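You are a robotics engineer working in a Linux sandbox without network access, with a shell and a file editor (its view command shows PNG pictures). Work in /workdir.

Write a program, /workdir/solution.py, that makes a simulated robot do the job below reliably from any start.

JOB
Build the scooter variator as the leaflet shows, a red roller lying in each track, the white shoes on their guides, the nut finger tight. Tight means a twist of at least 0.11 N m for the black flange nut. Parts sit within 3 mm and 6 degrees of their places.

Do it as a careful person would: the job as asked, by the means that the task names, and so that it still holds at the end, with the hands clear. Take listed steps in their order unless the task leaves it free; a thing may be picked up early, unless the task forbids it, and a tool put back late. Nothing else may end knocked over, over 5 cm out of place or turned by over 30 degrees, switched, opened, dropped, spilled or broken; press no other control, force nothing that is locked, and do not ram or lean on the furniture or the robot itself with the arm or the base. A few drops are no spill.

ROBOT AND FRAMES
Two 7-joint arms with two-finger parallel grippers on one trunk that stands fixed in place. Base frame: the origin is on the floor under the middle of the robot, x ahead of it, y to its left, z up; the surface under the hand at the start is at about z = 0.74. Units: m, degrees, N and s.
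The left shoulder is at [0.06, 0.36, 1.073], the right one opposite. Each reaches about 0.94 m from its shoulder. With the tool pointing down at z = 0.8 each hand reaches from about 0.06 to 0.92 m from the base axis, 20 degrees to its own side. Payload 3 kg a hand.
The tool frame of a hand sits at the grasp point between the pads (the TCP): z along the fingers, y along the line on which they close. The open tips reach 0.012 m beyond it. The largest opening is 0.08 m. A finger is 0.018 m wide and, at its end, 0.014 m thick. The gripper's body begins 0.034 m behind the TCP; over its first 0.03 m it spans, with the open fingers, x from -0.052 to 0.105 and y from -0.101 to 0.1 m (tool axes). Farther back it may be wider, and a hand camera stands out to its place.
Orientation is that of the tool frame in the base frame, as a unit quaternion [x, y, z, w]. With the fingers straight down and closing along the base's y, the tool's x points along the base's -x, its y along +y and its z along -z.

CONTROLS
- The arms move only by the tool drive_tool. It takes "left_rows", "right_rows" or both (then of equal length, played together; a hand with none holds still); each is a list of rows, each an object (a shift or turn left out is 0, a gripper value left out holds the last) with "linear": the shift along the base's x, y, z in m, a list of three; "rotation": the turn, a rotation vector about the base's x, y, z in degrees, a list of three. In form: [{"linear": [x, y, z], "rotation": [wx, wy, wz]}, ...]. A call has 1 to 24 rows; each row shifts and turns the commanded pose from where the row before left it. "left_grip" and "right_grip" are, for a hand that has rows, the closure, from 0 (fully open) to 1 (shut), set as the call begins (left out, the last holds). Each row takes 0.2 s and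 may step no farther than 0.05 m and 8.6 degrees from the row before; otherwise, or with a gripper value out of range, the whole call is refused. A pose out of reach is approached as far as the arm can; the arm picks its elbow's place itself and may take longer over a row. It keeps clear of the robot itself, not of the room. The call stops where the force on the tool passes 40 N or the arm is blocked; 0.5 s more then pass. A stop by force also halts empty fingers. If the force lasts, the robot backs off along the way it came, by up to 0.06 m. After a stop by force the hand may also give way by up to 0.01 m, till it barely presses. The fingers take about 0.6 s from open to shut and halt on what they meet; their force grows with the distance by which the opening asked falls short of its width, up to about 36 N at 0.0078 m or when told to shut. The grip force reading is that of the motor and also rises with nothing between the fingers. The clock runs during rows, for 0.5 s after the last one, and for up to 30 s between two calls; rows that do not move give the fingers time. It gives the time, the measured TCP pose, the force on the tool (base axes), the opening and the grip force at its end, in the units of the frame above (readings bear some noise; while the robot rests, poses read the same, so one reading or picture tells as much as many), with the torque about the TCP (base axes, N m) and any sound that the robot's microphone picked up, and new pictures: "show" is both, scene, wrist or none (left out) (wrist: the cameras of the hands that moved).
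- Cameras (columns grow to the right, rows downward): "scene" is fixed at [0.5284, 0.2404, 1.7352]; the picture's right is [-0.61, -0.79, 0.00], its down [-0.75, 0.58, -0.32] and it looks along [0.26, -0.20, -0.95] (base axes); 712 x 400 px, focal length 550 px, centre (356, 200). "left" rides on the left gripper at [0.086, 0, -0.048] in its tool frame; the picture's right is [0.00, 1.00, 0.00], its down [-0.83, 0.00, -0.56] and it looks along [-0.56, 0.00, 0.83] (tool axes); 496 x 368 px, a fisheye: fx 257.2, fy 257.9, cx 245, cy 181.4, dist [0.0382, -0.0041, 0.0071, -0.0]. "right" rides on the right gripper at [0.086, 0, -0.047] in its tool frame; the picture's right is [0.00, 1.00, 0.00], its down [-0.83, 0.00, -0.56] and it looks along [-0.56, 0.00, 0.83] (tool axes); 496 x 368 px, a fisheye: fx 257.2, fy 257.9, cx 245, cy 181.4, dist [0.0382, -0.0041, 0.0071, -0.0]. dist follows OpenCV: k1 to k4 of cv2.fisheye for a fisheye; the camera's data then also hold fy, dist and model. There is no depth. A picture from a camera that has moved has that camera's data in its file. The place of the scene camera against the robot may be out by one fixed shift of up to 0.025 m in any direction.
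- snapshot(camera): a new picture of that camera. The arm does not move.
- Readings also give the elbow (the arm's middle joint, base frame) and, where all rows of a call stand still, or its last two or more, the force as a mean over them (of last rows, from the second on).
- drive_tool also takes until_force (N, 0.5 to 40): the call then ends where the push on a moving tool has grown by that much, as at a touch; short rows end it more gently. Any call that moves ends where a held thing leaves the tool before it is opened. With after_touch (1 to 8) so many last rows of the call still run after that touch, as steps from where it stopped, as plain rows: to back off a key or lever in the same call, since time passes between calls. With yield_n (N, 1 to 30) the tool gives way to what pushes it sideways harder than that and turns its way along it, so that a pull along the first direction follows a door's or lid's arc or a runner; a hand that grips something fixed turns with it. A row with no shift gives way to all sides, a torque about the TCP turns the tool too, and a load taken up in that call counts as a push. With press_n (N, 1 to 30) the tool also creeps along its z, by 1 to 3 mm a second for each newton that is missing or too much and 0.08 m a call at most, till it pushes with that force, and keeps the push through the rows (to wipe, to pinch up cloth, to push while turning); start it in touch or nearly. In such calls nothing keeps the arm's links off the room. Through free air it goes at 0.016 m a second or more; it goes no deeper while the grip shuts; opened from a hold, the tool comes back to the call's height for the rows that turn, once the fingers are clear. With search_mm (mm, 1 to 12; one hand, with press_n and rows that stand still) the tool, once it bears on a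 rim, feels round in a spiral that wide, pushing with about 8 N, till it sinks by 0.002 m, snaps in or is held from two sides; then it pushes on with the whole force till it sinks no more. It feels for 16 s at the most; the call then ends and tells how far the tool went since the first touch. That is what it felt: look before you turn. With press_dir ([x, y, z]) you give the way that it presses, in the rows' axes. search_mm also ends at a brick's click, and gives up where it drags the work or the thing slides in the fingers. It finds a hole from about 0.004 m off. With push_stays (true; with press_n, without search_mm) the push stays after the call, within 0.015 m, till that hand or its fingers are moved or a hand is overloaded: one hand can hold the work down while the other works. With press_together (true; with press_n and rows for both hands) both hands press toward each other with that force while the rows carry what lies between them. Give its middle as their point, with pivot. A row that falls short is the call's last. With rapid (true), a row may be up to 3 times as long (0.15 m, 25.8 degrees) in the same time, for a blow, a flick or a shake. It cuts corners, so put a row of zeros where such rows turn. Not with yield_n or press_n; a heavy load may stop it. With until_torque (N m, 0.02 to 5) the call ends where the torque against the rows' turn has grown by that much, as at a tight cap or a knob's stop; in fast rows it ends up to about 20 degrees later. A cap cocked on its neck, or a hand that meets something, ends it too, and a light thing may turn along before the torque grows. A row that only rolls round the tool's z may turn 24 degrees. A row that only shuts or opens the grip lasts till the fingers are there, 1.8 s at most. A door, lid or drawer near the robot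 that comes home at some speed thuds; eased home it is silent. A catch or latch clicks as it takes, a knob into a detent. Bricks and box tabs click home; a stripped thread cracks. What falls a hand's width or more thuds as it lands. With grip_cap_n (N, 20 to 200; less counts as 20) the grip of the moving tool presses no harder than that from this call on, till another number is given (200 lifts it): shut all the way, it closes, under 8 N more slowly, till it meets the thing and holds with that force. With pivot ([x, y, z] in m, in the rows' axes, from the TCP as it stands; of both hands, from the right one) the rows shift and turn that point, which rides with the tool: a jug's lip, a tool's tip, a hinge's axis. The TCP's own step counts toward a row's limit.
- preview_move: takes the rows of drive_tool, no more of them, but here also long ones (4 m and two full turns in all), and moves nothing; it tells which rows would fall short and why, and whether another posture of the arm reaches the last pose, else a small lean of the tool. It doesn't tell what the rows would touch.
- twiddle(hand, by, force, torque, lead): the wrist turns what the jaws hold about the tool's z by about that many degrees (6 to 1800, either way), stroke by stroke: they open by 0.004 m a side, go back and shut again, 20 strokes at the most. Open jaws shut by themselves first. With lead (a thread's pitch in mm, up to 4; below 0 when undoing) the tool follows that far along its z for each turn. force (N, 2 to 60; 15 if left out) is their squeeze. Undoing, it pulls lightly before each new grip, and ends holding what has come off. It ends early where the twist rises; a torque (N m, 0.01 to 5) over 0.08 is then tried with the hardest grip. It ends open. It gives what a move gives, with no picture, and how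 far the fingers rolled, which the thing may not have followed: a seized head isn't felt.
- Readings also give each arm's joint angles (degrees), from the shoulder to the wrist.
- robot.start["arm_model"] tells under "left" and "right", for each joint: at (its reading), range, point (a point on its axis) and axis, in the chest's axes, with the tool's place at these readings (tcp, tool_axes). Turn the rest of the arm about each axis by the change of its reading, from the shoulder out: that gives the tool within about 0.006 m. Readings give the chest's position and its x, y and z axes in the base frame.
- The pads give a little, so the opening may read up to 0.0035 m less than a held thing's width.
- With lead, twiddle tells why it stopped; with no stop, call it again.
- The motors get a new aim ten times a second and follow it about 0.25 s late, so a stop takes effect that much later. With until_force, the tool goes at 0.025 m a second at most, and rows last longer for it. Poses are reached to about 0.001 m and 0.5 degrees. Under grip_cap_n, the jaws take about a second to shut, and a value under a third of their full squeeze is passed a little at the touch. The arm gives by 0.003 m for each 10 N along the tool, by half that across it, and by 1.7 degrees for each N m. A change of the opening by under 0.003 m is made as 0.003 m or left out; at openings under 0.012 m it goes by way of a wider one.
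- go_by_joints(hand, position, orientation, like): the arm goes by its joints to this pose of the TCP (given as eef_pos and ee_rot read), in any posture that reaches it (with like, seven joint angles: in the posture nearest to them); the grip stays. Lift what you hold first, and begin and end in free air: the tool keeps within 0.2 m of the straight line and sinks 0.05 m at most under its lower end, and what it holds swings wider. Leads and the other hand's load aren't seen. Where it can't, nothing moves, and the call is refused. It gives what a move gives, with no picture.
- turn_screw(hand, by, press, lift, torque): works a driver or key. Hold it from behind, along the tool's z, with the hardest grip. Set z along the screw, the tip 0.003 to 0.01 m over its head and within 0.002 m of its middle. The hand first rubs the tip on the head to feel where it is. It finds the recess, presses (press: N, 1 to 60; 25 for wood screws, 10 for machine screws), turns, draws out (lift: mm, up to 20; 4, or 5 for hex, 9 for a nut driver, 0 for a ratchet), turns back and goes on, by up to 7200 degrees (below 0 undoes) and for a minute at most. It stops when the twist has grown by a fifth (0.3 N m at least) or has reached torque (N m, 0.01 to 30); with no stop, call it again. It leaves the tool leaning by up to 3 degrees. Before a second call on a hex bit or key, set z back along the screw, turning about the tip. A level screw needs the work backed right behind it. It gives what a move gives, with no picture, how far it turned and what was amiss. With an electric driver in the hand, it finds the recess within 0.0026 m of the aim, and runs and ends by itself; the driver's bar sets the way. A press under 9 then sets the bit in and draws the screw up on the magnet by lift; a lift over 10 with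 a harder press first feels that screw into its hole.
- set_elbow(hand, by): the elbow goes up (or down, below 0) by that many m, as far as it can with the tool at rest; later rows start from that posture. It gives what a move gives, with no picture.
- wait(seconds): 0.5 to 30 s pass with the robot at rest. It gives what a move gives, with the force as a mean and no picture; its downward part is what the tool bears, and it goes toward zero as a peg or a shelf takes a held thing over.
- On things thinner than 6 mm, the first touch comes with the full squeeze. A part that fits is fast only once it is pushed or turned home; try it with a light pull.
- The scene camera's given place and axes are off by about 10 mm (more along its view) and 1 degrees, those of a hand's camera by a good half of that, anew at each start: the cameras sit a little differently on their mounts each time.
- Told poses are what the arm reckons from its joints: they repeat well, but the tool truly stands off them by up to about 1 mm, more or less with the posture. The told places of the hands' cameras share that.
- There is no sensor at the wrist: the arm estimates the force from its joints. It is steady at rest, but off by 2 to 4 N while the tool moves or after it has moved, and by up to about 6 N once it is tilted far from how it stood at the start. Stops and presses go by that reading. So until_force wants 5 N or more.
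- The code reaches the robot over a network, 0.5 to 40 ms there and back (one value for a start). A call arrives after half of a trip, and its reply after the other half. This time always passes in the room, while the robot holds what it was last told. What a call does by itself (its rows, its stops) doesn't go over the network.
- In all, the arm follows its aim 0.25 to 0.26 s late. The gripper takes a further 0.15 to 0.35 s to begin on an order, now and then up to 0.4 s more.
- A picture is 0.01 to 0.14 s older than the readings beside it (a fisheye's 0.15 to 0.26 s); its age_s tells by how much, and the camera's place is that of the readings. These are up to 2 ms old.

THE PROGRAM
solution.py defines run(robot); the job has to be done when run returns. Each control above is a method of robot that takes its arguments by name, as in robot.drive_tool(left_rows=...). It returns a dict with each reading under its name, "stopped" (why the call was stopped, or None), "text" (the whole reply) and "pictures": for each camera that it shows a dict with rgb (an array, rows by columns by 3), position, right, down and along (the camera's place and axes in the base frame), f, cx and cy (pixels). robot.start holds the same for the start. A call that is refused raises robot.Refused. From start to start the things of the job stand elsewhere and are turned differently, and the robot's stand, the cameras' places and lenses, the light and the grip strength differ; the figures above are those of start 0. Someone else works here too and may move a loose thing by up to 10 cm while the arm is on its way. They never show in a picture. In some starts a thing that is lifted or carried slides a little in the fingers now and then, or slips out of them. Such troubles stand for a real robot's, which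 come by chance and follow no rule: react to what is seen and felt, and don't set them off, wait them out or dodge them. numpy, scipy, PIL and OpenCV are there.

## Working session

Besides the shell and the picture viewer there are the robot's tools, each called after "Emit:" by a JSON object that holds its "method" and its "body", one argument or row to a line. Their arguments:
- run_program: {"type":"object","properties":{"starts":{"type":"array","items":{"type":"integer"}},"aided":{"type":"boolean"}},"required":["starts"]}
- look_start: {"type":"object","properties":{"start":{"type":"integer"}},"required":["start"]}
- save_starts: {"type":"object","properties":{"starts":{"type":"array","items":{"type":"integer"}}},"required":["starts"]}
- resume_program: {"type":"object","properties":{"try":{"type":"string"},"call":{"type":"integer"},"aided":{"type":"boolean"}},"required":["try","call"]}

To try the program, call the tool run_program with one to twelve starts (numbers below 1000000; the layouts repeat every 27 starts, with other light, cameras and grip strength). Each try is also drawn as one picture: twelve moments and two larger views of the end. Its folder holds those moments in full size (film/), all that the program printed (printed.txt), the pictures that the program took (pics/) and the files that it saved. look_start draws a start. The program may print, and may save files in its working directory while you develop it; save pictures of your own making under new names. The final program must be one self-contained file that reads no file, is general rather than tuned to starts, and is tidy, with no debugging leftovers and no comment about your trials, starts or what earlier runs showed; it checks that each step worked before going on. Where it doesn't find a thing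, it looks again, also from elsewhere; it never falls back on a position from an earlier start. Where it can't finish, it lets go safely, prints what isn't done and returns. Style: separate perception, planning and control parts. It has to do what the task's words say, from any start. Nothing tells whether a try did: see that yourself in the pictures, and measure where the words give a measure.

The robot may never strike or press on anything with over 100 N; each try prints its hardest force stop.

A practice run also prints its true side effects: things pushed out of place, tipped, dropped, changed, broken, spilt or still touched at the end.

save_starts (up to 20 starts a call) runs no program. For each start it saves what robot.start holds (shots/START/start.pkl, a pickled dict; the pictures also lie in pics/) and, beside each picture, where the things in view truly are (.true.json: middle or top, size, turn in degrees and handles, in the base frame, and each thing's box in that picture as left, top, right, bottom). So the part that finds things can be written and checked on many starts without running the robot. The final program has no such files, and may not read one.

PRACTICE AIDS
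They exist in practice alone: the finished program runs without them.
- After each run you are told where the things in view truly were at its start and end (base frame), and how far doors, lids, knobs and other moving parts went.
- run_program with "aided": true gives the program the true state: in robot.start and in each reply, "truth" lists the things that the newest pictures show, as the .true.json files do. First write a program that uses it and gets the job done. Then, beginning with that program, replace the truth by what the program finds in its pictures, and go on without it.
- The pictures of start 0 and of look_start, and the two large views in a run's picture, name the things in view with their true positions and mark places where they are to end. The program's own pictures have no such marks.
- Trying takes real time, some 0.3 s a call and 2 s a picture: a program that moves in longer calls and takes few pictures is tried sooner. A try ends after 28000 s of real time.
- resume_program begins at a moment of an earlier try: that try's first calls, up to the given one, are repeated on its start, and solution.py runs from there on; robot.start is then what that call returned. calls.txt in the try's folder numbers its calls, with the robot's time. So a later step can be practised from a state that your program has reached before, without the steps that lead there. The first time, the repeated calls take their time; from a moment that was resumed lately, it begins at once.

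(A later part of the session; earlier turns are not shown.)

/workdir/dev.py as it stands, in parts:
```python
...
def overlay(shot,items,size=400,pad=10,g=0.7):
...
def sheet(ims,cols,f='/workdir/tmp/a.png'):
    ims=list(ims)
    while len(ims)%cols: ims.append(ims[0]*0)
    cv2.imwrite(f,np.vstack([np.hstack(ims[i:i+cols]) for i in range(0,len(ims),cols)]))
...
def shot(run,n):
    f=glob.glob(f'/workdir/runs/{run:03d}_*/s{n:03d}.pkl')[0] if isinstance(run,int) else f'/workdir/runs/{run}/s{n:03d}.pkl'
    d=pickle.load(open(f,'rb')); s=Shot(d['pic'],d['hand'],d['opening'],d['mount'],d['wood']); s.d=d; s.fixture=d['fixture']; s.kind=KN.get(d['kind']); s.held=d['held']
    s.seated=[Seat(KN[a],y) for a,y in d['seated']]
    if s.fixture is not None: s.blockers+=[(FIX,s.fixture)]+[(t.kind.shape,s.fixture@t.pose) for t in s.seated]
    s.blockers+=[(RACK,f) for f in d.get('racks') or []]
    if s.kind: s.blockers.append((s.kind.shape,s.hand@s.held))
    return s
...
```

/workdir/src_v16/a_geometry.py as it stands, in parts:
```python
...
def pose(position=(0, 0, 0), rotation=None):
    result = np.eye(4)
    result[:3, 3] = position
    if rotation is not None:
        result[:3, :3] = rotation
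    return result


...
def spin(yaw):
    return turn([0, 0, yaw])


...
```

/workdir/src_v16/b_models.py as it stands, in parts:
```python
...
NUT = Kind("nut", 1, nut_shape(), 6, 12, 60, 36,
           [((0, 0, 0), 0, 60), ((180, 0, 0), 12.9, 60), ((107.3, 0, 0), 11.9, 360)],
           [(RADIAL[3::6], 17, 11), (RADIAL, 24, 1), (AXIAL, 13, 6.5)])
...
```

Emit:
{"method": "run_program", "body": {
  "starts": [41,42,43,44,45,46,47,48,49,50,51,52],
  "aided": true
}}

```text
start 41: the program ran to its end; ended at 1037 s after 433 calls; force stops 0; side effects: none; picture: runs/075_start41/film.png
truly, at the start (base frame, m): pulley sleeve middle [0.686, -0.044, 0.761], turned -108.0 degrees; ramp plate middle [0.843, -0.092, 0.747], turned -88.0 degrees; red roller weight middle [0.755, 0.38, 0.757], turned -90.0 degrees; red roller weight middle [0.755, 0.33, 0.757], turned -90.0 degrees; red roller weight middle [0.755, 0.28, 0.757], turned -90.0 degrees; red roller weight middle [0.853, 0.38, 0.757], turned -90.0 degrees; red roller weight middle [0.859, 0.33, 0.757], turned -90.0 degrees; red roller weight middle [0.855, 0.28, 0.757], turned -90.0 degrees; white guide shoe middle [0.76, -0.133, 0.749], turned -10.0 degrees; white guide shoe middle [0.678, -0.254, 0.749], turned 13.0 degrees; white guide shoe middle [0.883, -0.204, 0.749], turned -26.0 degrees; black flange nut middle [0.834, -0.24, 0.746], turned -107.0 degrees; black damper rubber middle [0.685, -0.492, 0.754], turned -90.0 degrees
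truly, at the end (base frame, m): ramp plate middle [0.785, 0.06, 0.801], turned 29.0 degrees; red roller weight middle [0.762, 0.048, 0.778], turned 30.0 degrees; white guide shoe middle [0.766, 0.095, 0.799], turned 120.0 degrees; white guide shoe middle [0.765, 0.026, 0.799], turned -120.0 degrees; white guide shoe middle [0.825, 0.06, 0.799], turned -1.0 degrees; black flange nut middle [0.785, 0.06, 0.815], turned 59.0 degrees; black damper rubber middle [0.685, -0.492, 0.754], turned -90.0 degrees; black damper rubber middle [0.685, -0.577, 0.754], turned -90.0 degrees; black damper rubber middle [0.81, -0.492, 0.754], turned -90.0 degrees; black damper rubber middle [0.81, -0.577, 0.754], turned -90.0 degrees
#130 Setback: the roller slipped out of the fingers.
#432 The variator is built and its nut is tight.

start 42: the program ran to its end; ended at 22345 s after 7746 calls; force stops 0; side effects: none; picture: runs/075_start42/film.png
truly, at the start (base frame, m): pulley sleeve middle [0.774, -0.063, 0.761], turned -79.0 degrees; ramp plate middle [0.875, -0.093, 0.747], turned -102.0 degrees; red roller weight middle [0.752, 0.38, 0.757], turned -90.0 degrees; red roller weight middle [0.755, 0.33, 0.757], turned -90.0 degrees; red roller weight middle [0.755, 0.28, 0.757], turned -90.0 degrees; red roller weight middle [0.855, 0.38, 0.757], turned -90.0 degrees; red roller weight middle [0.855, 0.33, 0.757], turned -90.0 degrees; red roller weight middle [0.855, 0.28, 0.757], turned -90.0 degrees; white guide shoe middle [0.8, -0.212, 0.749], turned 20.0 degrees; white guide shoe middle [0.8, -0.267, 0.749], turned 31.0 degrees; white guide shoe middle [0.638, -0.224, 0.749], turned -9.0 degrees; black flange nut middle [0.913, -0.197, 0.746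], turned -110.0 degrees; black damper rubber middle [0.685, -0.492, 0.754], turned -90.0 degrees
truly, at the end (base frame, m): ramp plate middle [0.785, 0.06, 0.801], turned 30.0 degrees; red roller weight middle [0.786, 0.086, 0.778], turned -90.0 degrees; red roller weight middle [0.763, 0.073, 0.778], turned -30.0 degrees; white guide shoe middle [0.765, 0.094, 0.799], turned 120.0 degrees; white guide shoe middle [0.765, 0.026, 0.799], turned -120.0 degrees; white guide shoe middle [0.825, 0.06, 0.799], turned 0.0 degrees; black flange nut middle [0.913, -0.197, 0.746], turned -110.0 degrees; black damper rubber middle [0.685, -0.492, 0.754], turned -90.0 degrees; black damper rubber middle [0.685, -0.577, 0.754], turned -90.0 degrees; black damper rubber middle [0.81, -0.492, 0.754], turned -90.0 degrees; black damper rubber middle [0.81, -0.577, 0.754], turned -90.0 degrees
#793 Setback: the nut didn't come within reach.
#1552 Setback: the nut didn't come within reach.
#1978 Setback: the nut didn't come within reach.
#2618 Setback: the nut didn't come within reach.
#3347 Setback: the nut didn't come within reach.
#4062 Setback: the nut didn't come within reach.
#4821 Setback: the nut didn't come within reach.
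#5500 Setback: the nut didn't come within reach.
#6259 Setback: the nut didn't come within reach.
#7018 Setback: the nut didn't come within reach.
#7742 Setback: the nut didn't come within reach.
#7742 Giving up, as the nut step keeps going wrong. Not done: fitting the nut (1 of 1 to go), making sure that the nut is tight.

start 43: the program ran to its end; ended at 904 s after 385 calls; force stops 0; side effects: none; picture: runs/075_start43/film.png
truly, at the start (base frame, m): pulley sleeve middle [0.669, -0.007, 0.761], turned -51.0 degrees; ramp plate middle [0.843, -0.124, 0.747], turned -77.0 degrees; red roller weight middle [0.761, 0.398, 0.758], turned 93.0 degrees; red roller weight middle [0.755, 0.352, 0.757], turned -94.0 degrees; red roller weight middle [0.758, 0.306, 0.757], turned -82.0 degrees; red roller weight middle [0.855, 0.38, 0.757], turned -90.0 degrees; red roller weight middle [0.855, 0.33, 0.757], turned -90.0 degrees; red roller weight middle [0.855, 0.28, 0.757], turned -90.0 degrees; white guide shoe middle [0.691, -0.093, 0.749], turned -34.0 degrees; white guide shoe middle [0.814, -0.225, 0.749], turned 21.0 degrees; white guide shoe middle [0.686, -0.191, 0.749], turned 33.0 degrees; black flange nut middle [0.883, -0.27, 0.746], turned -51.0 degrees
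truly, at the end (base frame, m): ramp plate middle [0.785, 0.06, 0.801], turned 30.0 degrees; white guide shoe middle [0.825, 0.06, 0.799], turned 0.0 degrees; white guide shoe middle [0.766, 0.095, 0.799], turned 120.0 degrees; white guide shoe middle [0.765, 0.026, 0.799], turned -120.0 degrees; black flange nut middle [0.785, 0.06, 0.815], turned 122.0 degrees; black damper rubber middle [0.685, -0.492, 0.754], turned -90.0 degrees; black damper rubber middle [0.685, -0.577, 0.754], turned -90.0 degrees; black damper rubber middle [0.81, -0.492, 0.754], turned -90.0 degrees; black damper rubber middle [0.81, -0.577, 0.754], turned -90.0 degrees
#384 The variator is built and its nut is tight.

start 44: the program ran to its end; ended at 926 s after 378 calls; force stops 0; side effects: none; picture: runs/075_start44/film.png
truly, at the start (base frame, m): pulley sleeve middle [0.628, -0.009, 0.761], turned -83.0 degrees; ramp plate middle [0.869, -0.077, 0.747], turned -78.0 degrees; red roller weight middle [0.747, 0.351, 0.757], turned -89.0 degrees; red roller weight middle [0.757, 0.33, 0.757], turned -90.0 degrees; red roller weight middle [0.755, 0.28, 0.757], turned -90.0 degrees; red roller weight middle [0.855, 0.38, 0.757], turned -90.0 degrees; red roller weight middle [0.855, 0.33, 0.757], turned -90.0 degrees; red roller weight middle [0.85, 0.28, 0.757], turned -90.0 degrees; white guide shoe middle [0.663, -0.061, 0.749], turned -31.0 degrees; white guide shoe middle [0.748, -0.197, 0.749], turned -2.0 degrees; white guide shoe middle [0.627, -0.186, 0.749], turned 19.0 degrees; black flange nut middle [0.842, -0.193, 0.746], turned -102.0 degrees
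truly, at the end (base frame, m): ramp plate middle [0.785, 0.06, 0.801], turned 28.0 degrees; white guide shoe middle [0.766, 0.095, 0.799], turned 120.0 degrees; white guide shoe middle [0.765, 0.026, 0.799], turned -120.0 degrees; white guide shoe middle [0.825, 0.059, 0.799], turned 0.0 degrees; black flange nut middle [0.785, 0.06, 0.815], turned 59.0 degrees; black damper rubber middle [0.685, -0.492, 0.754], turned -90.0 degrees; black damper rubber middle [0.685, -0.577, 0.754], turned -90.0 degrees; black damper rubber middle [0.81, -0.492, 0.754], turned -90.0 degrees; black damper rubber middle [0.81, -0.577, 0.754], turned -90.0 degrees
#377 The variator is built and its nut is tight.

start 45: the program ran to its end; ended at 948 s after 386 calls; force stops 0; side effects: none; picture: runs/075_start45/film.png
truly, at the start (base frame, m): pulley sleeve middle [0.808, -0.065, 0.761], turned -64.0 degrees; ramp plate middle [0.867, -0.174, 0.747], turned -82.0 degrees; red roller weight middle [0.755, 0.38, 0.757], turned -90.0 degrees; red roller weight middle [0.755, 0.33, 0.757], turned -90.0 degrees; red roller weight middle [0.762, 0.303, 0.757], turned -90.0 degrees; red roller weight middle [0.859, 0.38, 0.757], turned -90.0 degrees; red roller weight middle [0.855, 0.33, 0.757], turned -90.0 degrees; red roller weight middle [0.855, 0.28, 0.757], turned -90.0 degrees; white guide shoe middle [0.67, -0.075, 0.749], turned 13.0 degrees; white guide shoe middle [0.677, -0.146, 0.749], turned -20.0 degrees; white guide shoe middle [0.77, -0.198, 0.749], turned 7.0 degrees; black flange nut middle [0.836, -0.295, 0.746], turned -104.0 degrees; black damper rubber middle [0.685, -0.492, 0.754], turned -90.0 degrees
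truly, at the end (base frame, m): ramp plate middle [0.785, 0.06, 0.801], turned 29.0 degrees; red roller weight middle [0.762, 0.048, 0.778], turned 30.0 degrees; white guide shoe middle [0.825, 0.06, 0.799], turned -1.0 degrees; white guide shoe middle [0.765, 0.095, 0.799], turned 120.0 degrees; white guide shoe middle [0.765, 0.026, 0.799], turned -120.0 degrees; black flange nut middle [0.785, 0.06, 0.815], turned 61.0 degrees; black damper rubber middle [0.685, -0.492, 0.754], turned -90.0 degrees; black damper rubber middle [0.685, -0.577, 0.754], turned -90.0 degrees; black damper rubber middle [0.81, -0.492, 0.754], turned -90.0 degrees; black damper rubber middle [0.81, -0.577, 0.754], turned -90.0 degrees
#385 The variator is built and its nut is tight.

start 46: the program ran to its end; ended at 911 s after 381 calls; force stops 0; side effects: none; picture: runs/075_start46/film.png
truly, at the start (base frame, m): pulley sleeve middle [0.716, -0.058, 0.761], turned -113.0 degrees; ramp plate middle [0.849, -0.078, 0.747], turned -89.0 degrees; red roller weight middle [0.754, 0.356, 0.757], turned -88.0 degrees; red roller weight middle [0.755, 0.33, 0.757], turned -90.0 degrees; red roller weight middle [0.755, 0.28, 0.757], turned -90.0 degrees; red roller weight middle [0.855, 0.38, 0.757], turned -90.0 degrees; red roller weight middle [0.852, 0.33, 0.757], turned -90.0 degrees; red roller weight middle [0.855, 0.28, 0.757], turned -90.0 degrees; white guide shoe middle [0.757, -0.05, 0.749], turned -22.0 degrees; white guide shoe middle [0.732, -0.123, 0.749], turned -3.0 degrees; white guide shoe middle [0.657, -0.134, 0.749], turned -31.0 degrees; black flange nut middle [0.928, -0.215, 0.746], turned -84.0 degrees
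truly, at the end (base frame, m): ramp plate middle [0.785, 0.06, 0.801], turned 29.0 degrees; white guide shoe middle [0.765, 0.026, 0.799], turned -121.0 degrees; white guide shoe middle [0.766, 0.095, 0.799], turned 120.0 degrees; white guide shoe middle [0.825, 0.06, 0.799], turned 0.0 degrees; black flange nut middle [0.785, 0.06, 0.815], turned 57.0 degrees; black damper rubber middle [0.685, -0.492, 0.754], turned -90.0 degrees; black damper rubber middle [0.685, -0.577, 0.754], turned -90.0 degrees; black damper rubber middle [0.81, -0.492, 0.754], turned -90.0 degrees; black damper rubber middle [0.81, -0.577, 0.754], turned -90.0 degrees
#380 The variator is built and its nut is tight.

start 47: the program ran to its end; ended at 1018 s after 407 calls; force stops 0; side effects: none; picture: runs/075_start47/film.png
truly, at the start (base frame, m): pulley sleeve middle [0.648, 0.016, 0.761], turned -126.0 degrees; ramp plate middle [0.885, -0.112, 0.747], turned -116.0 degrees; red roller weight middle [0.755, 0.38, 0.757], turned -90.0 degrees; red roller weight middle [0.755, 0.33, 0.757], turned -90.0 degrees; red roller weight middle [0.755, 0.28, 0.757], turned -90.0 degrees; red roller weight middle [0.855, 0.38, 0.757], turned -90.0 degrees; red roller weight middle [0.851, 0.33, 0.757], turned -90.0 degrees; red roller weight middle [0.855, 0.28, 0.757], turned -90.0 degrees; white guide shoe middle [0.795, -0.172, 0.749], turned -28.0 degrees; white guide shoe middle [0.693, -0.24, 0.749], turned 30.0 degrees; white guide shoe middle [0.796, -0.301, 0.749], turned -27.0 degrees; black flange nut middle [0.865, -0.267, 0.746], turned -68.0 degrees; black damper rubber middle [0.685, -0.492, 0.754], turned -90.0 degrees
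truly, at the end (base frame, m): ramp plate middle [0.785, 0.06, 0.801], turned 29.0 degrees; white guide shoe middle [0.765, 0.095, 0.799], turned 120.0 degrees; white guide shoe middle [0.765, 0.026, 0.799], turned -120.0 degrees; white guide shoe middle [0.825, 0.06, 0.799], turned -1.0 degrees; black flange nut middle [0.785, 0.06, 0.815], turned 122.0 degrees; black damper rubber middle [0.685, -0.492, 0.754], turned -90.0 degrees; black damper rubber middle [0.685, -0.577, 0.754], turned -90.0 degrees; black damper rubber middle [0.81, -0.492, 0.754], turned -90.0 degrees; black damper rubber middle [0.81, -0.577, 0.754], turned -90.0 degrees
#406 The variator is built and its nut is tight.

start 48: the program ran to its end; ended at 946 s after 392 calls; force stops 0; side effects: none; picture: runs/075_start48/film.png
truly, at the start (base frame, m): pulley sleeve middle [0.701, -0.113, 0.761], turned -91.0 degrees; ramp plate middle [0.843, -0.078, 0.747], turned -84.0 degrees; red roller weight middle [0.755, 0.38, 0.757], turned -90.0 degrees; red roller weight middle [0.755, 0.33, 0.757], turned -90.0 degrees; red roller weight middle [0.755, 0.28, 0.757], turned -90.0 degrees; red roller weight middle [0.855, 0.38, 0.757], turned -90.0 degrees; red roller weight middle [0.855, 0.33, 0.757], turned -90.0 degrees; red roller weight middle [0.855, 0.28, 0.757], turned -90.0 degrees; white guide shoe middle [0.827, -0.17, 0.749], turned 2.0 degrees; white guide shoe middle [0.675, -0.212, 0.749], turned -34.0 degrees; white guide shoe middle [0.679, -0.265, 0.749], turned 9.0 degrees; black flange nut middle [0.883, -0.233, 0.746], turned -129.0 degrees; black damper rubber middle [0.685, -0.492, 0.754], turned -90.0 degrees; black damper rubber middle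 [0.81, -0.492, 0.754], turned -90.0 degrees; black damper rubber middle [0.685, -0.577, 0.754], turned -90.0 degrees
truly, at the end (base frame, m): ramp plate middle [0.785, 0.06, 0.801], turned 29.0 degrees; white guide shoe middle [0.765, 0.026, 0.799], turned -120.0 degrees; white guide shoe middle [0.825, 0.06, 0.799], turned 0.0 degrees; white guide shoe middle [0.766, 0.095, 0.799], turned 120.0 degrees; black flange nut middle [0.785, 0.06, 0.815], turned 0.0 degrees; black damper rubber middle [0.685, -0.492, 0.754], turned -90.0 degrees; black damper rubber middle [0.685, -0.577, 0.754], turned -90.0 degrees; black damper rubber middle [0.81, -0.492, 0.754], turned -90.0 degrees; black damper rubber middle [0.81, -0.577, 0.754], turned -90.0 degrees
#391 The variator is built and its nut is tight.

start 49: the program ran to its end; ended at 3521 s after 1185 calls; force stops 0; side effects: none; picture: runs/075_start49/film.png
truly, at the start (base frame, m): pulley sleeve middle [0.697, -0.036, 0.761], turned -107.0 degrees; ramp plate middle [0.908, -0.127, 0.747], turned -96.0 degrees; red roller weight middle [0.748, 0.398, 0.758], turned -88.0 degrees; red roller weight middle [0.755, 0.33, 0.757], turned -90.0 degrees; red roller weight middle [0.755, 0.28, 0.757], turned -90.0 degrees; red roller weight middle [0.855, 0.38, 0.757], turned -90.0 degrees; red roller weight middle [0.855, 0.33, 0.757], turned -90.0 degrees; red roller weight middle [0.855, 0.28, 0.757], turned -90.0 degrees; white guide shoe middle [0.76, -0.108, 0.749], turned -17.0 degrees; white guide shoe middle [0.825, -0.129, 0.749], turned -37.0 degrees; white guide shoe middle [0.761, -0.228, 0.749], turned 10.0 degrees; black flange nut middle [0.709, -0.247, 0.746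], turned -130.0 degrees
truly, at the end (base frame, m): pulley sleeve middle [0.785, 0.06, 0.773], turned 91.0 degrees; ramp plate middle [0.908, -0.127, 0.747], turned -96.0 degrees; red roller weight middle [0.763, 0.074, 0.778], turned -30.0 degrees; red roller weight middle [0.785, 0.086, 0.778], turned -90.0 degrees; red roller weight middle [0.807, 0.074, 0.778], turned -150.0 degrees; red roller weight middle [0.785, 0.034, 0.778], turned -90.0 degrees; red roller weight middle [0.762, 0.047, 0.778], turned 30.0 degrees; red roller weight middle [0.808, 0.047, 0.778], turned 150.0 degrees; white guide shoe middle [0.76, -0.108, 0.749], turned -17.0 degrees; white guide shoe middle [0.825, -0.129, 0.749], turned -37.0 degrees; white guide shoe middle [0.761, -0.228, 0.749], turned 10.0 degrees; black flange nut middle [0.709, -0.247, 0.746], turned -130.0 degrees; black damper rubber middle [0.685, -0.492, 0.754], turned -90.0 degrees; black damper rubber middle [0.685, -0.577, 0.754], turned -90.0 degrees; black damper rubber middle [0.81, -0.492, 0.754], turned -90.0 degrees; black damper rubber middle [0.81, -0.577, 0.754], turned -90.0 degrees
#51 Setback: the sleeve slipped out of the fingers.
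#214 Setback: the roller slipped out of the fingers.
#359 Setback: no ramp plate is to be seen within reach.
#447 Setback: no ramp plate is to be seen within reach.
#527 Setback: no ramp plate is to be seen within reach.
#607 Setback: no ramp plate is to be seen within reach.
#687 Setback: no ramp plate is to be seen within reach.
#771 Setback: no ramp plate is to be seen within reach.
#856 Setback: no ramp plate is to be seen within reach.
#940 Setback: no ramp plate is to be seen within reach.
#1020 Setback: no ramp plate is to be seen within reach.
#1100 Setback: no ramp plate is to be seen within reach.
#1184 Setback: no ramp plate is to be seen within reach.
#1184 Giving up, as the ramp plate step keeps going wrong. Not done: fitting the ramp plate (1 of 1 to go), fitting the shoe (3 of 3 to go), fitting the nut (1 of 1 to go), making sure that the nut is tight.

start 50: the program ran to its end; ended at 864 s after 379 calls; force stops 0; side effects: none; picture: runs/075_start50/film.png
truly, at the start (base frame, m): pulley sleeve middle [0.68, -0.119, 0.761], turned -125.0 degrees; ramp plate middle [0.844, -0.11, 0.747], turned -96.0 degrees; red roller weight middle [0.755, 0.38, 0.757], turned -90.0 degrees; red roller weight middle [0.755, 0.33, 0.757], turned -90.0 degrees; red roller weight middle [0.755, 0.28, 0.757], turned -90.0 degrees; red roller weight middle [0.855, 0.38, 0.757], turned -90.0 degrees; red roller weight middle [0.855, 0.33, 0.757], turned -90.0 degrees; red roller weight middle [0.853, 0.28, 0.757], turned -90.0 degrees; white guide shoe middle [0.684, -0.036, 0.749], turned 31.0 degrees; white guide shoe middle [0.749, -0.163, 0.749], turned -32.0 degrees; white guide shoe middle [0.807, -0.189, 0.749], turned -3.0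 degrees; black flange nut middle [0.825, -0.307, 0.746], turned -122.0 degrees
truly, at the end (base frame, m): ramp plate middle [0.785, 0.06, 0.801], turned 30.0 degrees; red roller weight middle [0.762, 0.047, 0.778], turned 30.0 degrees; white guide shoe middle [0.825, 0.06, 0.799], turned 0.0 degrees; white guide shoe middle [0.766, 0.094, 0.799], turned 120.0 degrees; white guide shoe middle [0.765, 0.026, 0.799], turned -120.0 degrees; black flange nut middle [0.785, 0.06, 0.815], turned -118.0 degrees; black damper rubber middle [0.685, -0.492, 0.754], turned -90.0 degrees; black damper rubber middle [0.685, -0.577, 0.754], turned -90.0 degrees; black damper rubber middle [0.81, -0.492, 0.754], turned -90.0 degrees; black damper rubber middle [0.81, -0.577, 0.754], turned -90.0 degrees
#378 The variator is built and its nut is tight.

start 51: the program ran to its end; ended at 914 s after 378 calls; force stops 0; side effects: none; picture: runs/075_start51/film.png
truly, at the start (base frame, m): pulley sleeve middle [0.629, -0.018, 0.761], turned -96.0 degrees; ramp plate middle [0.866, -0.118, 0.747], turned -92.0 degrees; red roller weight middle [0.755, 0.38, 0.757], turned -90.0 degrees; red roller weight middle [0.755, 0.33, 0.757], turned -90.0 degrees; red roller weight middle [0.755, 0.28, 0.757], turned -90.0 degrees; red roller weight middle [0.855, 0.38, 0.757], turned -90.0 degrees; red roller weight middle [0.855, 0.33, 0.757], turned -90.0 degrees; red roller weight middle [0.855, 0.28, 0.757], turned -90.0 degrees; white guide shoe middle [0.651, -0.066, 0.749], turned -3.0 degrees; white guide shoe middle [0.674, -0.15, 0.749], turned -39.0 degrees; white guide shoe middle [0.717, -0.154, 0.749], turned 19.0 degrees; black flange nut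 middle [0.831, -0.249, 0.746], turned -128.0 degrees
truly, at the end (base frame, m): ramp plate middle [0.785, 0.06, 0.801], turned -91.0 degrees; red roller weight middle [0.762, 0.047, 0.778], turned 30.0 degrees; white guide shoe middle [0.825, 0.06, 0.799], turned 0.0 degrees; white guide shoe middle [0.766, 0.095, 0.799], turned 120.0 degrees; white guide shoe middle [0.765, 0.026, 0.799], turned -120.0 degrees; black flange nut middle [0.785, 0.06, 0.815], turned 61.0 degrees; black damper rubber middle [0.685, -0.492, 0.754], turned -90.0 degrees; black damper rubber middle [0.685, -0.577, 0.754], turned -90.0 degrees; black damper rubber middle [0.81, -0.492, 0.754], turned -90.0 degrees; black damper rubber middle [0.81, -0.577, 0.754], turned -90.0 degrees
#377 The variator is built and its nut is tight.

start 52: the program ran to its end; ended at 957 s after 385 calls; force stops 0; side effects: none; picture: runs/075_start52/film.png
truly, at the start (base frame, m): pulley sleeve middle [0.659, 0.003, 0.761], turned -84.0 degrees; ramp plate middle [0.876, -0.152, 0.747], turned -92.0 degrees; red roller weight middle [0.754, 0.38, 0.757], turned -90.0 degrees; red roller weight middle [0.755, 0.33, 0.757], turned -90.0 degrees; red roller weight middle [0.755, 0.28, 0.757], turned -90.0 degrees; red roller weight middle [0.856, 0.38, 0.757], turned -90.0 degrees; red roller weight middle [0.855, 0.33, 0.757], turned -90.0 degrees; red roller weight middle [0.855, 0.28, 0.757], turned -90.0 degrees; white guide shoe middle [0.68, -0.063, 0.749], turned 11.0 degrees; white guide shoe middle [0.628, -0.215, 0.749], turned 1.0 degrees; white guide shoe middle [0.681, -0.276, 0.749], turned 5.0 degrees; black flange nut middle [0.918, -0.266, 0.746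], turned -112.0 degrees
truly, at the end (base frame, m): ramp plate middle [0.785, 0.06, 0.801], turned 28.0 degrees; red roller weight middle [0.762, 0.047, 0.778], turned 29.0 degrees; white guide shoe middle [0.825, 0.06, 0.799], turned 0.0 degrees; white guide shoe middle [0.766, 0.095, 0.799], turned 120.0 degrees; white guide shoe middle [0.765, 0.026, 0.799], turned -120.0 degrees; black flange nut middle [0.785, 0.06, 0.815], turned 0.0 degrees; black damper rubber middle [0.685, -0.492, 0.754], turned -90.0 degrees; black damper rubber middle [0.685, -0.577, 0.754], turned -90.0 degrees; black damper rubber middle [0.81, -0.492, 0.754], turned -90.0 degrees; black damper rubber middle [0.81, -0.577, 0.754], turned -90.0 degrees
#384 The variator is built and its nut is tight.
```

```bash
cd /workdir; f=runs/075_start42/log.txt; n=$(grep -n "=== fit nut" $f | head -1 | cut -d: -f1); grep -m1 known $f | cut -c1-400; sed -n "$n,\$p" $f | grep -E "^(pick|push|inspect|known| seen|===|!!!)" | cut -c1-150 | head -40
```

```text
known: rol(855,330,757)0.73 rol(756,330,757)0.77 rol(855,280,757)0.69 rol(753,380,757)0.75 rol(854,380,757)0.66 rol(756,281,757)0.77 ram(875,-93,743)0.71 sle(774,-63,761)0.91 nut(912,-197,746)0.74 sho(800,-266,750)0.63 sho(800,-212,750)0.68 sho(639,-224,750)0.55
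=== fit nut 0 call 330 clock 625.0
pick right nut 0 911.8 -196.6 746.2 w17 yaw 199 tilt 36 cant 0 skew -10 off 0 stretch 701
 seen nothing
inspect 875.0 -220.1 740.2 260
known: nut(913,-196,746)0.70
pick right nut 0 912.8 -196.0 746.2 w17 yaw 160 tilt 44 cant 0 skew 0 off 0 stretch 704
 seen nut 1 912.8 -196.7 747.1 0.76 true 0.2 -0.3 -1.1 yaw -110
pick right nut 1 912.8 -196.7 747.1 w24 yaw 174 tilt 52 cant 0 skew 0 off 0 stretch 695
 seen nut 0 912.7 -196.7 746.2 0.73 true 0.3 -0.3 -0.2 yaw -110
inspect 875.0 -220.1 740.2 260
known: nut(913,-197,746)1.00
inspect 875.0 -60.1 740.2 260
known: nut(913,-197,746)1.00
inspect 875.0 -380.1 740.2 260
known: nut(913,-197,746)1.00
inspect 645.0 -220.1 740.2 260
known: nut(913,-197,746)1.00
inspect 875.0 59.9 740.2 260
known: nut(913,-197,746)1.00
inspect 645.0 -60.1 740.2 260
known: nut(913,-197,746)1.00
inspect 645.0 -380.1 740.2 260
known: nut(913,-197,746)1.00
inspect 645.0 59.9 740.2 260
known: nut(913,-197,746)1.00
inspect 875.0 179.9 740.2 260
known: nut(913,-197,746)1.00
inspect 645.0 179.9 740.2 260
known: nut(913,-197,746)1.00
inspect 875.0 339.9 740.2 260
known: nut(913,-197,746)1.00
inspect 645.0 339.9 740.2 260
known: nut(913,-197,746)1.00
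inspect 912.7 -196.7 746.2 150
known: nut1(913,-197,747)0.86
inspect 875.0 -220.1 740.2 190
known: nut1(913,-197,747)0.86
inspect 875.0 -60.1 740.2 190
known: nut1(913,-197,747)0.86
inspect 875.0 -380.1 740.2 190
```

```bash
cd /workdir; f=runs/075_start49/log.txt; n=$(grep -n "=== fit ramp" $f | head -1 | cut -d: -f1); grep -m1 known $f | cut -c1-400; sed -n "$n,\$p" $f | grep -E "^(pick|push|inspect|known| seen|===|!!!)" | cut -c1-150 | head -16; ls runs/075_start49/cp*
```

```text
known: rol(855,330,757)0.73 rol(855,280,757)0.71 rol(855,379,757)0.71 rol(756,330,757)0.78 rol(756,280,757)0.78 rol(748,398,757)0.64 sle(698,-35,761)0.72 ram(909,-126,743)0.63 sho(760,-108,750)0.62 sho(826,-128,750)0.74 nut(710,-247,746)0.70 sho(762,-228,750)0.69
=== fit ramp plate 0 call 291 clock 585.9
inspect 874.9 59.7 740.4 260
known: ram(909,-126,743)0.63
inspect 644.9 59.7 740.4 260
known: ram(909,-126,743)0.63
inspect 874.9 -60.3 740.4 260
known: ram(909,-126,743)0.63
inspect 874.9 179.7 740.4 260
known: ram(909,-126,743)0.63
inspect 644.9 -60.3 740.4 260
known: ram(909,-126,743)0.63
inspect 644.9 179.7 740.4 260
known: ram(909,-126,743)0.63
inspect 874.9 -220.3 740.4 260
known: ram(909,-126,743)0.63
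inspect 874.9 339.7 740.4 260
runs/075_start49/cp041.pkl
runs/075_start49/cp051.pkl
runs/075_start49/cp060.pkl
runs/075_start49/cp1020.pkl
runs/075_start49/cp1030.pkl
runs/075_start49/cp1100.pkl
runs/075_start49/cp1110.pkl
runs/075_start49/cp128.pkl
runs/075_start49/cp147.pkl
runs/075_start49/cp166.pkl
runs/075_start49/cp186.pkl
runs/075_start49/cp205.pkl
runs/075_start49/cp214.pkl
runs/075_start49/cp222.pkl
runs/075_start49/cp246.pkl
runs/075_start49/cp291.pkl
runs/075_start49/cp359.pkl
runs/075_start49/cp369.pkl
runs/075_start49/cp447.pkl
runs/075_start49/cp457.pkl
runs/075_start49/cp527.pkl
runs/075_start49/cp537.pkl
runs/075_start49/cp607.pkl
runs/075_start49/cp617.pkl
runs/075_start49/cp687.pkl
runs/075_start49/cp697.pkl
runs/075_start49/cp771.pkl
runs/075_start49/cp781.pkl
runs/075_start49/cp856.pkl
runs/075_start49/cp866.pkl
runs/075_start49/cp940.pkl
runs/075_start49/cp950.pkl
```

```bash
cd /workdir; f=runs/075_start42/log.txt; n=$(grep -n "=== fit nut" $f | head -1 | cut -d: -f1); sed -n "$n,\$p" $f | head -34 | cut -c1-130 | grep -E "show=wrist|seen|pick"; sed -n "$n,\$p" $f | grep -E "^(pick| seen)" | cut -c1-100 | sed -n 7,40p
cat > t70.py <<'E'
from dev import *
import sys
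ims=[]
for n in map(int,sys.argv[2:]):
    s=shot(sys.argv[1],n); fr=pose((912.8,-196.7,740),spin(-110))
    ims.append(overlay(s,[(NUT.shape,fr)],300,25))
sheet(ims,4)
E
ls runs/075_start42/s3[3-5]*.pkl | tr '\n' ' '
```

```text
pick right nut 0 911.8 -196.6 746.2 w17 yaw 199 tilt 36 cant 0 skew -10 off 0 stretch 701
  #334 r 1 show=wrist | 851.7 -219.0 843.9 F 1.2 -0.3 -1.7 w29.6  
  #336 r 1 show=wrist | 885.0 -205.6 793.1 F 1.1 1.1 0.0 w29.6  
 seen nothing
  #338 r 1 show=wrist | 834.3 -226.2 901.8 F 2.5 0.8 -0.8 w79.6  
pick right nut 0 912.8 -196.0 746.2 w17 yaw 160 tilt 44 cant 0 skew 0 off 0 stretch 704
  #340 r 1 show=wrist | 841.3 -170.0 834.7 F 2.3 -0.9 -2.1 w28.9  
  #342 r 1 show=wrist | 882.1 -185.2 789.6 F 1.2 0.2 -2.6 w28.9  
 seen nut 1 912.8 -196.7 747.1 0.76 true 0.2 -0.3 -1.1 yaw -110
pick right nut 1 912.8 -196.7 747.1 w24 yaw 174 tilt 52 cant 0 skew 0 off 0 stretch 695
  #344 r 1 show=wrist | 826.6 -187.1 824.2 F 2.1 -0.6 -1.6 w35.9  
  #346 r 1 show=wrist | 875.7 -192.7 785.1 F 1.9 0.8 -1.7 w35.9  
 seen nut 0 912.7 -196.7 746.2 0.73 true 0.3 -0.3 -0.2 yaw -110
  #348 r 1 show=wrist | 834.0 -227.6 902.4 F 0.2 0.7 -0.3 w80.0  
  #350 r 1 show=wrist | 833.3 -67.1 901.7 F 3.0 0.6 -1.9 w80.0  
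pick right nut 1 912.6 -196.9 747.1 w24 yaw 184 tilt 36 cant 0 skew 0 off 0 stretch 701
 seen nothing
pick right nut 1 912.7 -196.7 747.1 w24 yaw 176 tilt 52 cant 0 skew 0 off 8 stretch 690
 seen nut 0 912.7 -196.9 745.7 0.74 true 0.3 -0.1 0.3 yaw -110
pick left nut 2 796.0 120.7 760.3 w24 yaw -95 tilt -20 cant 0 skew 0 off 0 stretch 682
 seen nothing
pick right nut 2 793.6 -1.1 760.3 w24 yaw 95 tilt -20 cant 0 skew 0 off 0 stretch 685
 seen nothing
pick right nut 1 912.8 -197.0 747.1 w24 yaw 174 tilt 52 cant 0 skew 0 off 4 stretch 692
 seen nut 0 912.7 -196.8 745.7 0.74 true 0.3 -0.2 0.3 yaw -110
pick right nut 1 912.9 -196.8 747.1 w24 yaw 208 tilt 44 cant 0 skew 0 off 0 stretch 697
 seen nut 0 912.8 -196.7 745.5 0.77 true 0.2 -0.3 0.5 yaw -110
pick right nut 1 912.8 -196.8 747.1 w24 yaw 164 tilt 36 cant 0 skew 0 off 0 stretch 708
 seen nothing
pick right nut 1 912.8 -196.5 747.1 w24 yaw 154 tilt 52 cant 0 skew 0 off 8 stretch 700
 seen nut 0 912.8 -196.7 745.7 0.76 true 0.2 -0.3 0.3 yaw -110
pick right nut 1 912.7 -196.4 747.1 w24 yaw 200 tilt 52 cant 0 skew 0 off 0 stretch 695
 seen nut 0 912.8 -196.7 745.6 0.75 true 0.2 -0.3 0.4 yaw -110
pick right nut 1 912.8 -196.8 747.1 w24 yaw 188 tilt 36 cant 0 skew 0 off 0 stretch 701
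 seen nothing
pick right nut 1 912.9 -196.8 747.1 w24 yaw 148 tilt 52 cant 0 skew 0 off 8 stretch 707
 seen nut 0 912.6 -196.8 745.6 0.76 true 0.4 -0.2 0.4 yaw -110
pick right nut 1 912.8 -197.0 747.1 w24 yaw 186 tilt 36 cant 0 skew 0 off 0 stretch 701
 seen nothing
pick right nut 1 912.7 -196.8 747.1 w24 yaw 186 tilt 36 cant 0 skew 0 off 0 stretch 701
 seen nothing
pick right nut 1 912.7 -196.6 747.1 w24 yaw 208 tilt 44 cant 0 skew 0 off 0 stretch 697
 seen nut 0 912.7 -196.8 745.7 0.77 true 0.3 -0.2 0.3 yaw -110
pick right nut 1 912.8 -196.6 747.1 w24 yaw 164 tilt 36 cant 0 skew 0 off 0 stretch 708
 seen nothing
pick right nut 1 912.8 -196.3 747.1 w24 yaw 148 tilt 52 cant 0 skew 0 off 8 stretch 707
 seen nut 0 912.6 -196.8 745.7 0.77 true 0.4 -0.2 0.3 yaw -110
pick right nut 1 912.6 -196.7 747.1 w24 yaw 152 tilt 52 cant 0 skew 0 off 8 stretch 702
 seen nut 0 912.8 -196.8 745.7 0.77 true 0.2 -0.2 0.3 yaw -110
runs/075_start42/s330.pkl runs/075_start42/s3301.pkl runs/075_start42/s3303.pkl runs/075_start42/s3307.pkl runs/075_start42/s3309.pkl runs/075_start42/s3311.pkl runs/075_start42/s3313.pkl runs/075_start42/s3315.pkl runs/075_start42/s3317.pkl runs/075_start42/s3319.pkl runs/075_start42/s3321.pkl runs/075_start42/s3323.pkl runs/075_start42/s3328.pkl runs/075_start42/s3330.pkl runs/075_start42/s3332.pkl runs/075_start42/s3334.pkl runs/075_start42/s3338.pkl runs/075_start42/s334.pkl runs/075_start42/s3340.pkl runs/075_start42/s3342.pkl runs/075_start42/s3345.pkl runs/075_start42/s3347.pkl runs/075_start42/s3351.pkl runs/075_start42/s3356.pkl runs/075_start42/s3358.pkl runs/075_start42/s336.pkl runs/075_start42/s3360.pkl runs/075_start42/s3362.pkl runs/075_start42/s3364.pkl runs/075_start42/s3366.pkl runs/075_start42/s3368.pkl runs/075_start42/s3370.pkl runs/075_start42/s3372.pkl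 runs/075_start42/s3377.pkl runs/075_start42/s338.pkl runs/075_start42/s3380.pkl runs/075_start42/s3383.pkl runs/075_start42/s3386.pkl runs/075_start42/s3389.pkl runs/075_start42/s3391.pkl runs/075_start42/s3393.pkl runs/075_start42/s3395.pkl runs/075_start42/s3397.pkl runs/075_start42/s3399.pkl runs/075_start42/s340.pkl runs/075_start42/s3404.pkl runs/075_start42/s3406.pkl runs/075_start42/s3408.pkl runs/075_start42/s3413.pkl runs/075_start42/s3416.pkl runs/075_start42/s3419.pkl runs/075_start42/s342.pkl runs/075_start42/s3422.pkl runs/075_start42/s3425.pkl runs/075_start42/s3427.pkl runs/075_start42/s3429.pkl runs/075_start42/s3431.pkl runs/075_start42/s3433.pkl runs/075_start42/s3436.pkl runs/075_start42/s3438.pkl runs/075_start42/s344.pkl runs/075_start42/s3440.pkl runs/075_start42/s3442.pkl runs/075_start42/s3444.pkl runs/075_start42/s3446.pkl runs/075_start42/s3448.pkl runs/075_start42/s3450.pkl runs/075_start42/s3452.pkl runs/075_start42/s3454.pkl runs/075_start42/s3456.pkl runs/075_start42/s346.pkl runs/075_start42/s3461.pkl runs/075_start42/s3463.pkl runs/075_start42/s3465.pkl runs/075_start42/s3467.pkl runs/075_start42/s3471.pkl runs/075_start42/s3473.pkl runs/075_start42/s3475.pkl runs/075_start42/s3477.pkl runs/075_start42/s3479.pkl runs/075_start42/s348.pkl runs/075_start42/s3481.pkl runs/075_start42/s3483.pkl runs/075_start42/s3485.pkl runs/075_start42/s3487.pkl runs/075_start42/s3489.pkl runs/075_start42/s3494.pkl runs/075_start42/s3496.pkl runs/075_start42/s3498.pkl runs/075_start42/s350.pkl runs/075_start42/s3500.pkl runs/075_start42/s3504.pkl runs/075_start42/s3507.pkl runs/075_start42/s3509.pkl runs/075_start42/s3512.pkl runs/075_start42/s3514.pkl runs/075_start42/s3516.pkl runs/075_start42/s3518.pkl runs/075_start42/s352.pkl runs/075_start42/s3520.pkl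 runs/075_start42/s3522.pkl runs/075_start42/s3524.pkl runs/075_start42/s3526.pkl runs/075_start42/s3528.pkl runs/075_start42/s3530.pkl runs/075_start42/s3532.pkl runs/075_start42/s3537.pkl runs/075_start42/s3539.pkl runs/075_start42/s354.pkl runs/075_start42/s3541.pkl runs/075_start42/s3543.pkl runs/075_start42/s3547.pkl runs/075_start42/s3549.pkl runs/075_start42/s3551.pkl runs/075_start42/s3553.pkl runs/075_start42/s3555.pkl runs/075_start42/s3557.pkl runs/075_start42/s3559.pkl runs/075_start42/s356.pkl runs/075_start42/s3561.pkl runs/075_start42/s3563.pkl runs/075_start42/s3565.pkl runs/075_start42/s3570.pkl runs/075_start42/s3572.pkl runs/075_start42/s3574.pkl runs/075_start42/s3576.pkl runs/075_start42/s358.pkl runs/075_start42/s3580.pkl runs/075_start42/s3582.pkl runs/075_start42/s3584.pkl runs/075_start42/s3586.pkl runs/075_start42/s3588.pkl runs/075_start42/s3590.pkl runs/075_start42/s3592.pkl runs/075_start42/s3594.pkl runs/075_start42/s3596.pkl runs/075_start42/s3598.pkl 
```

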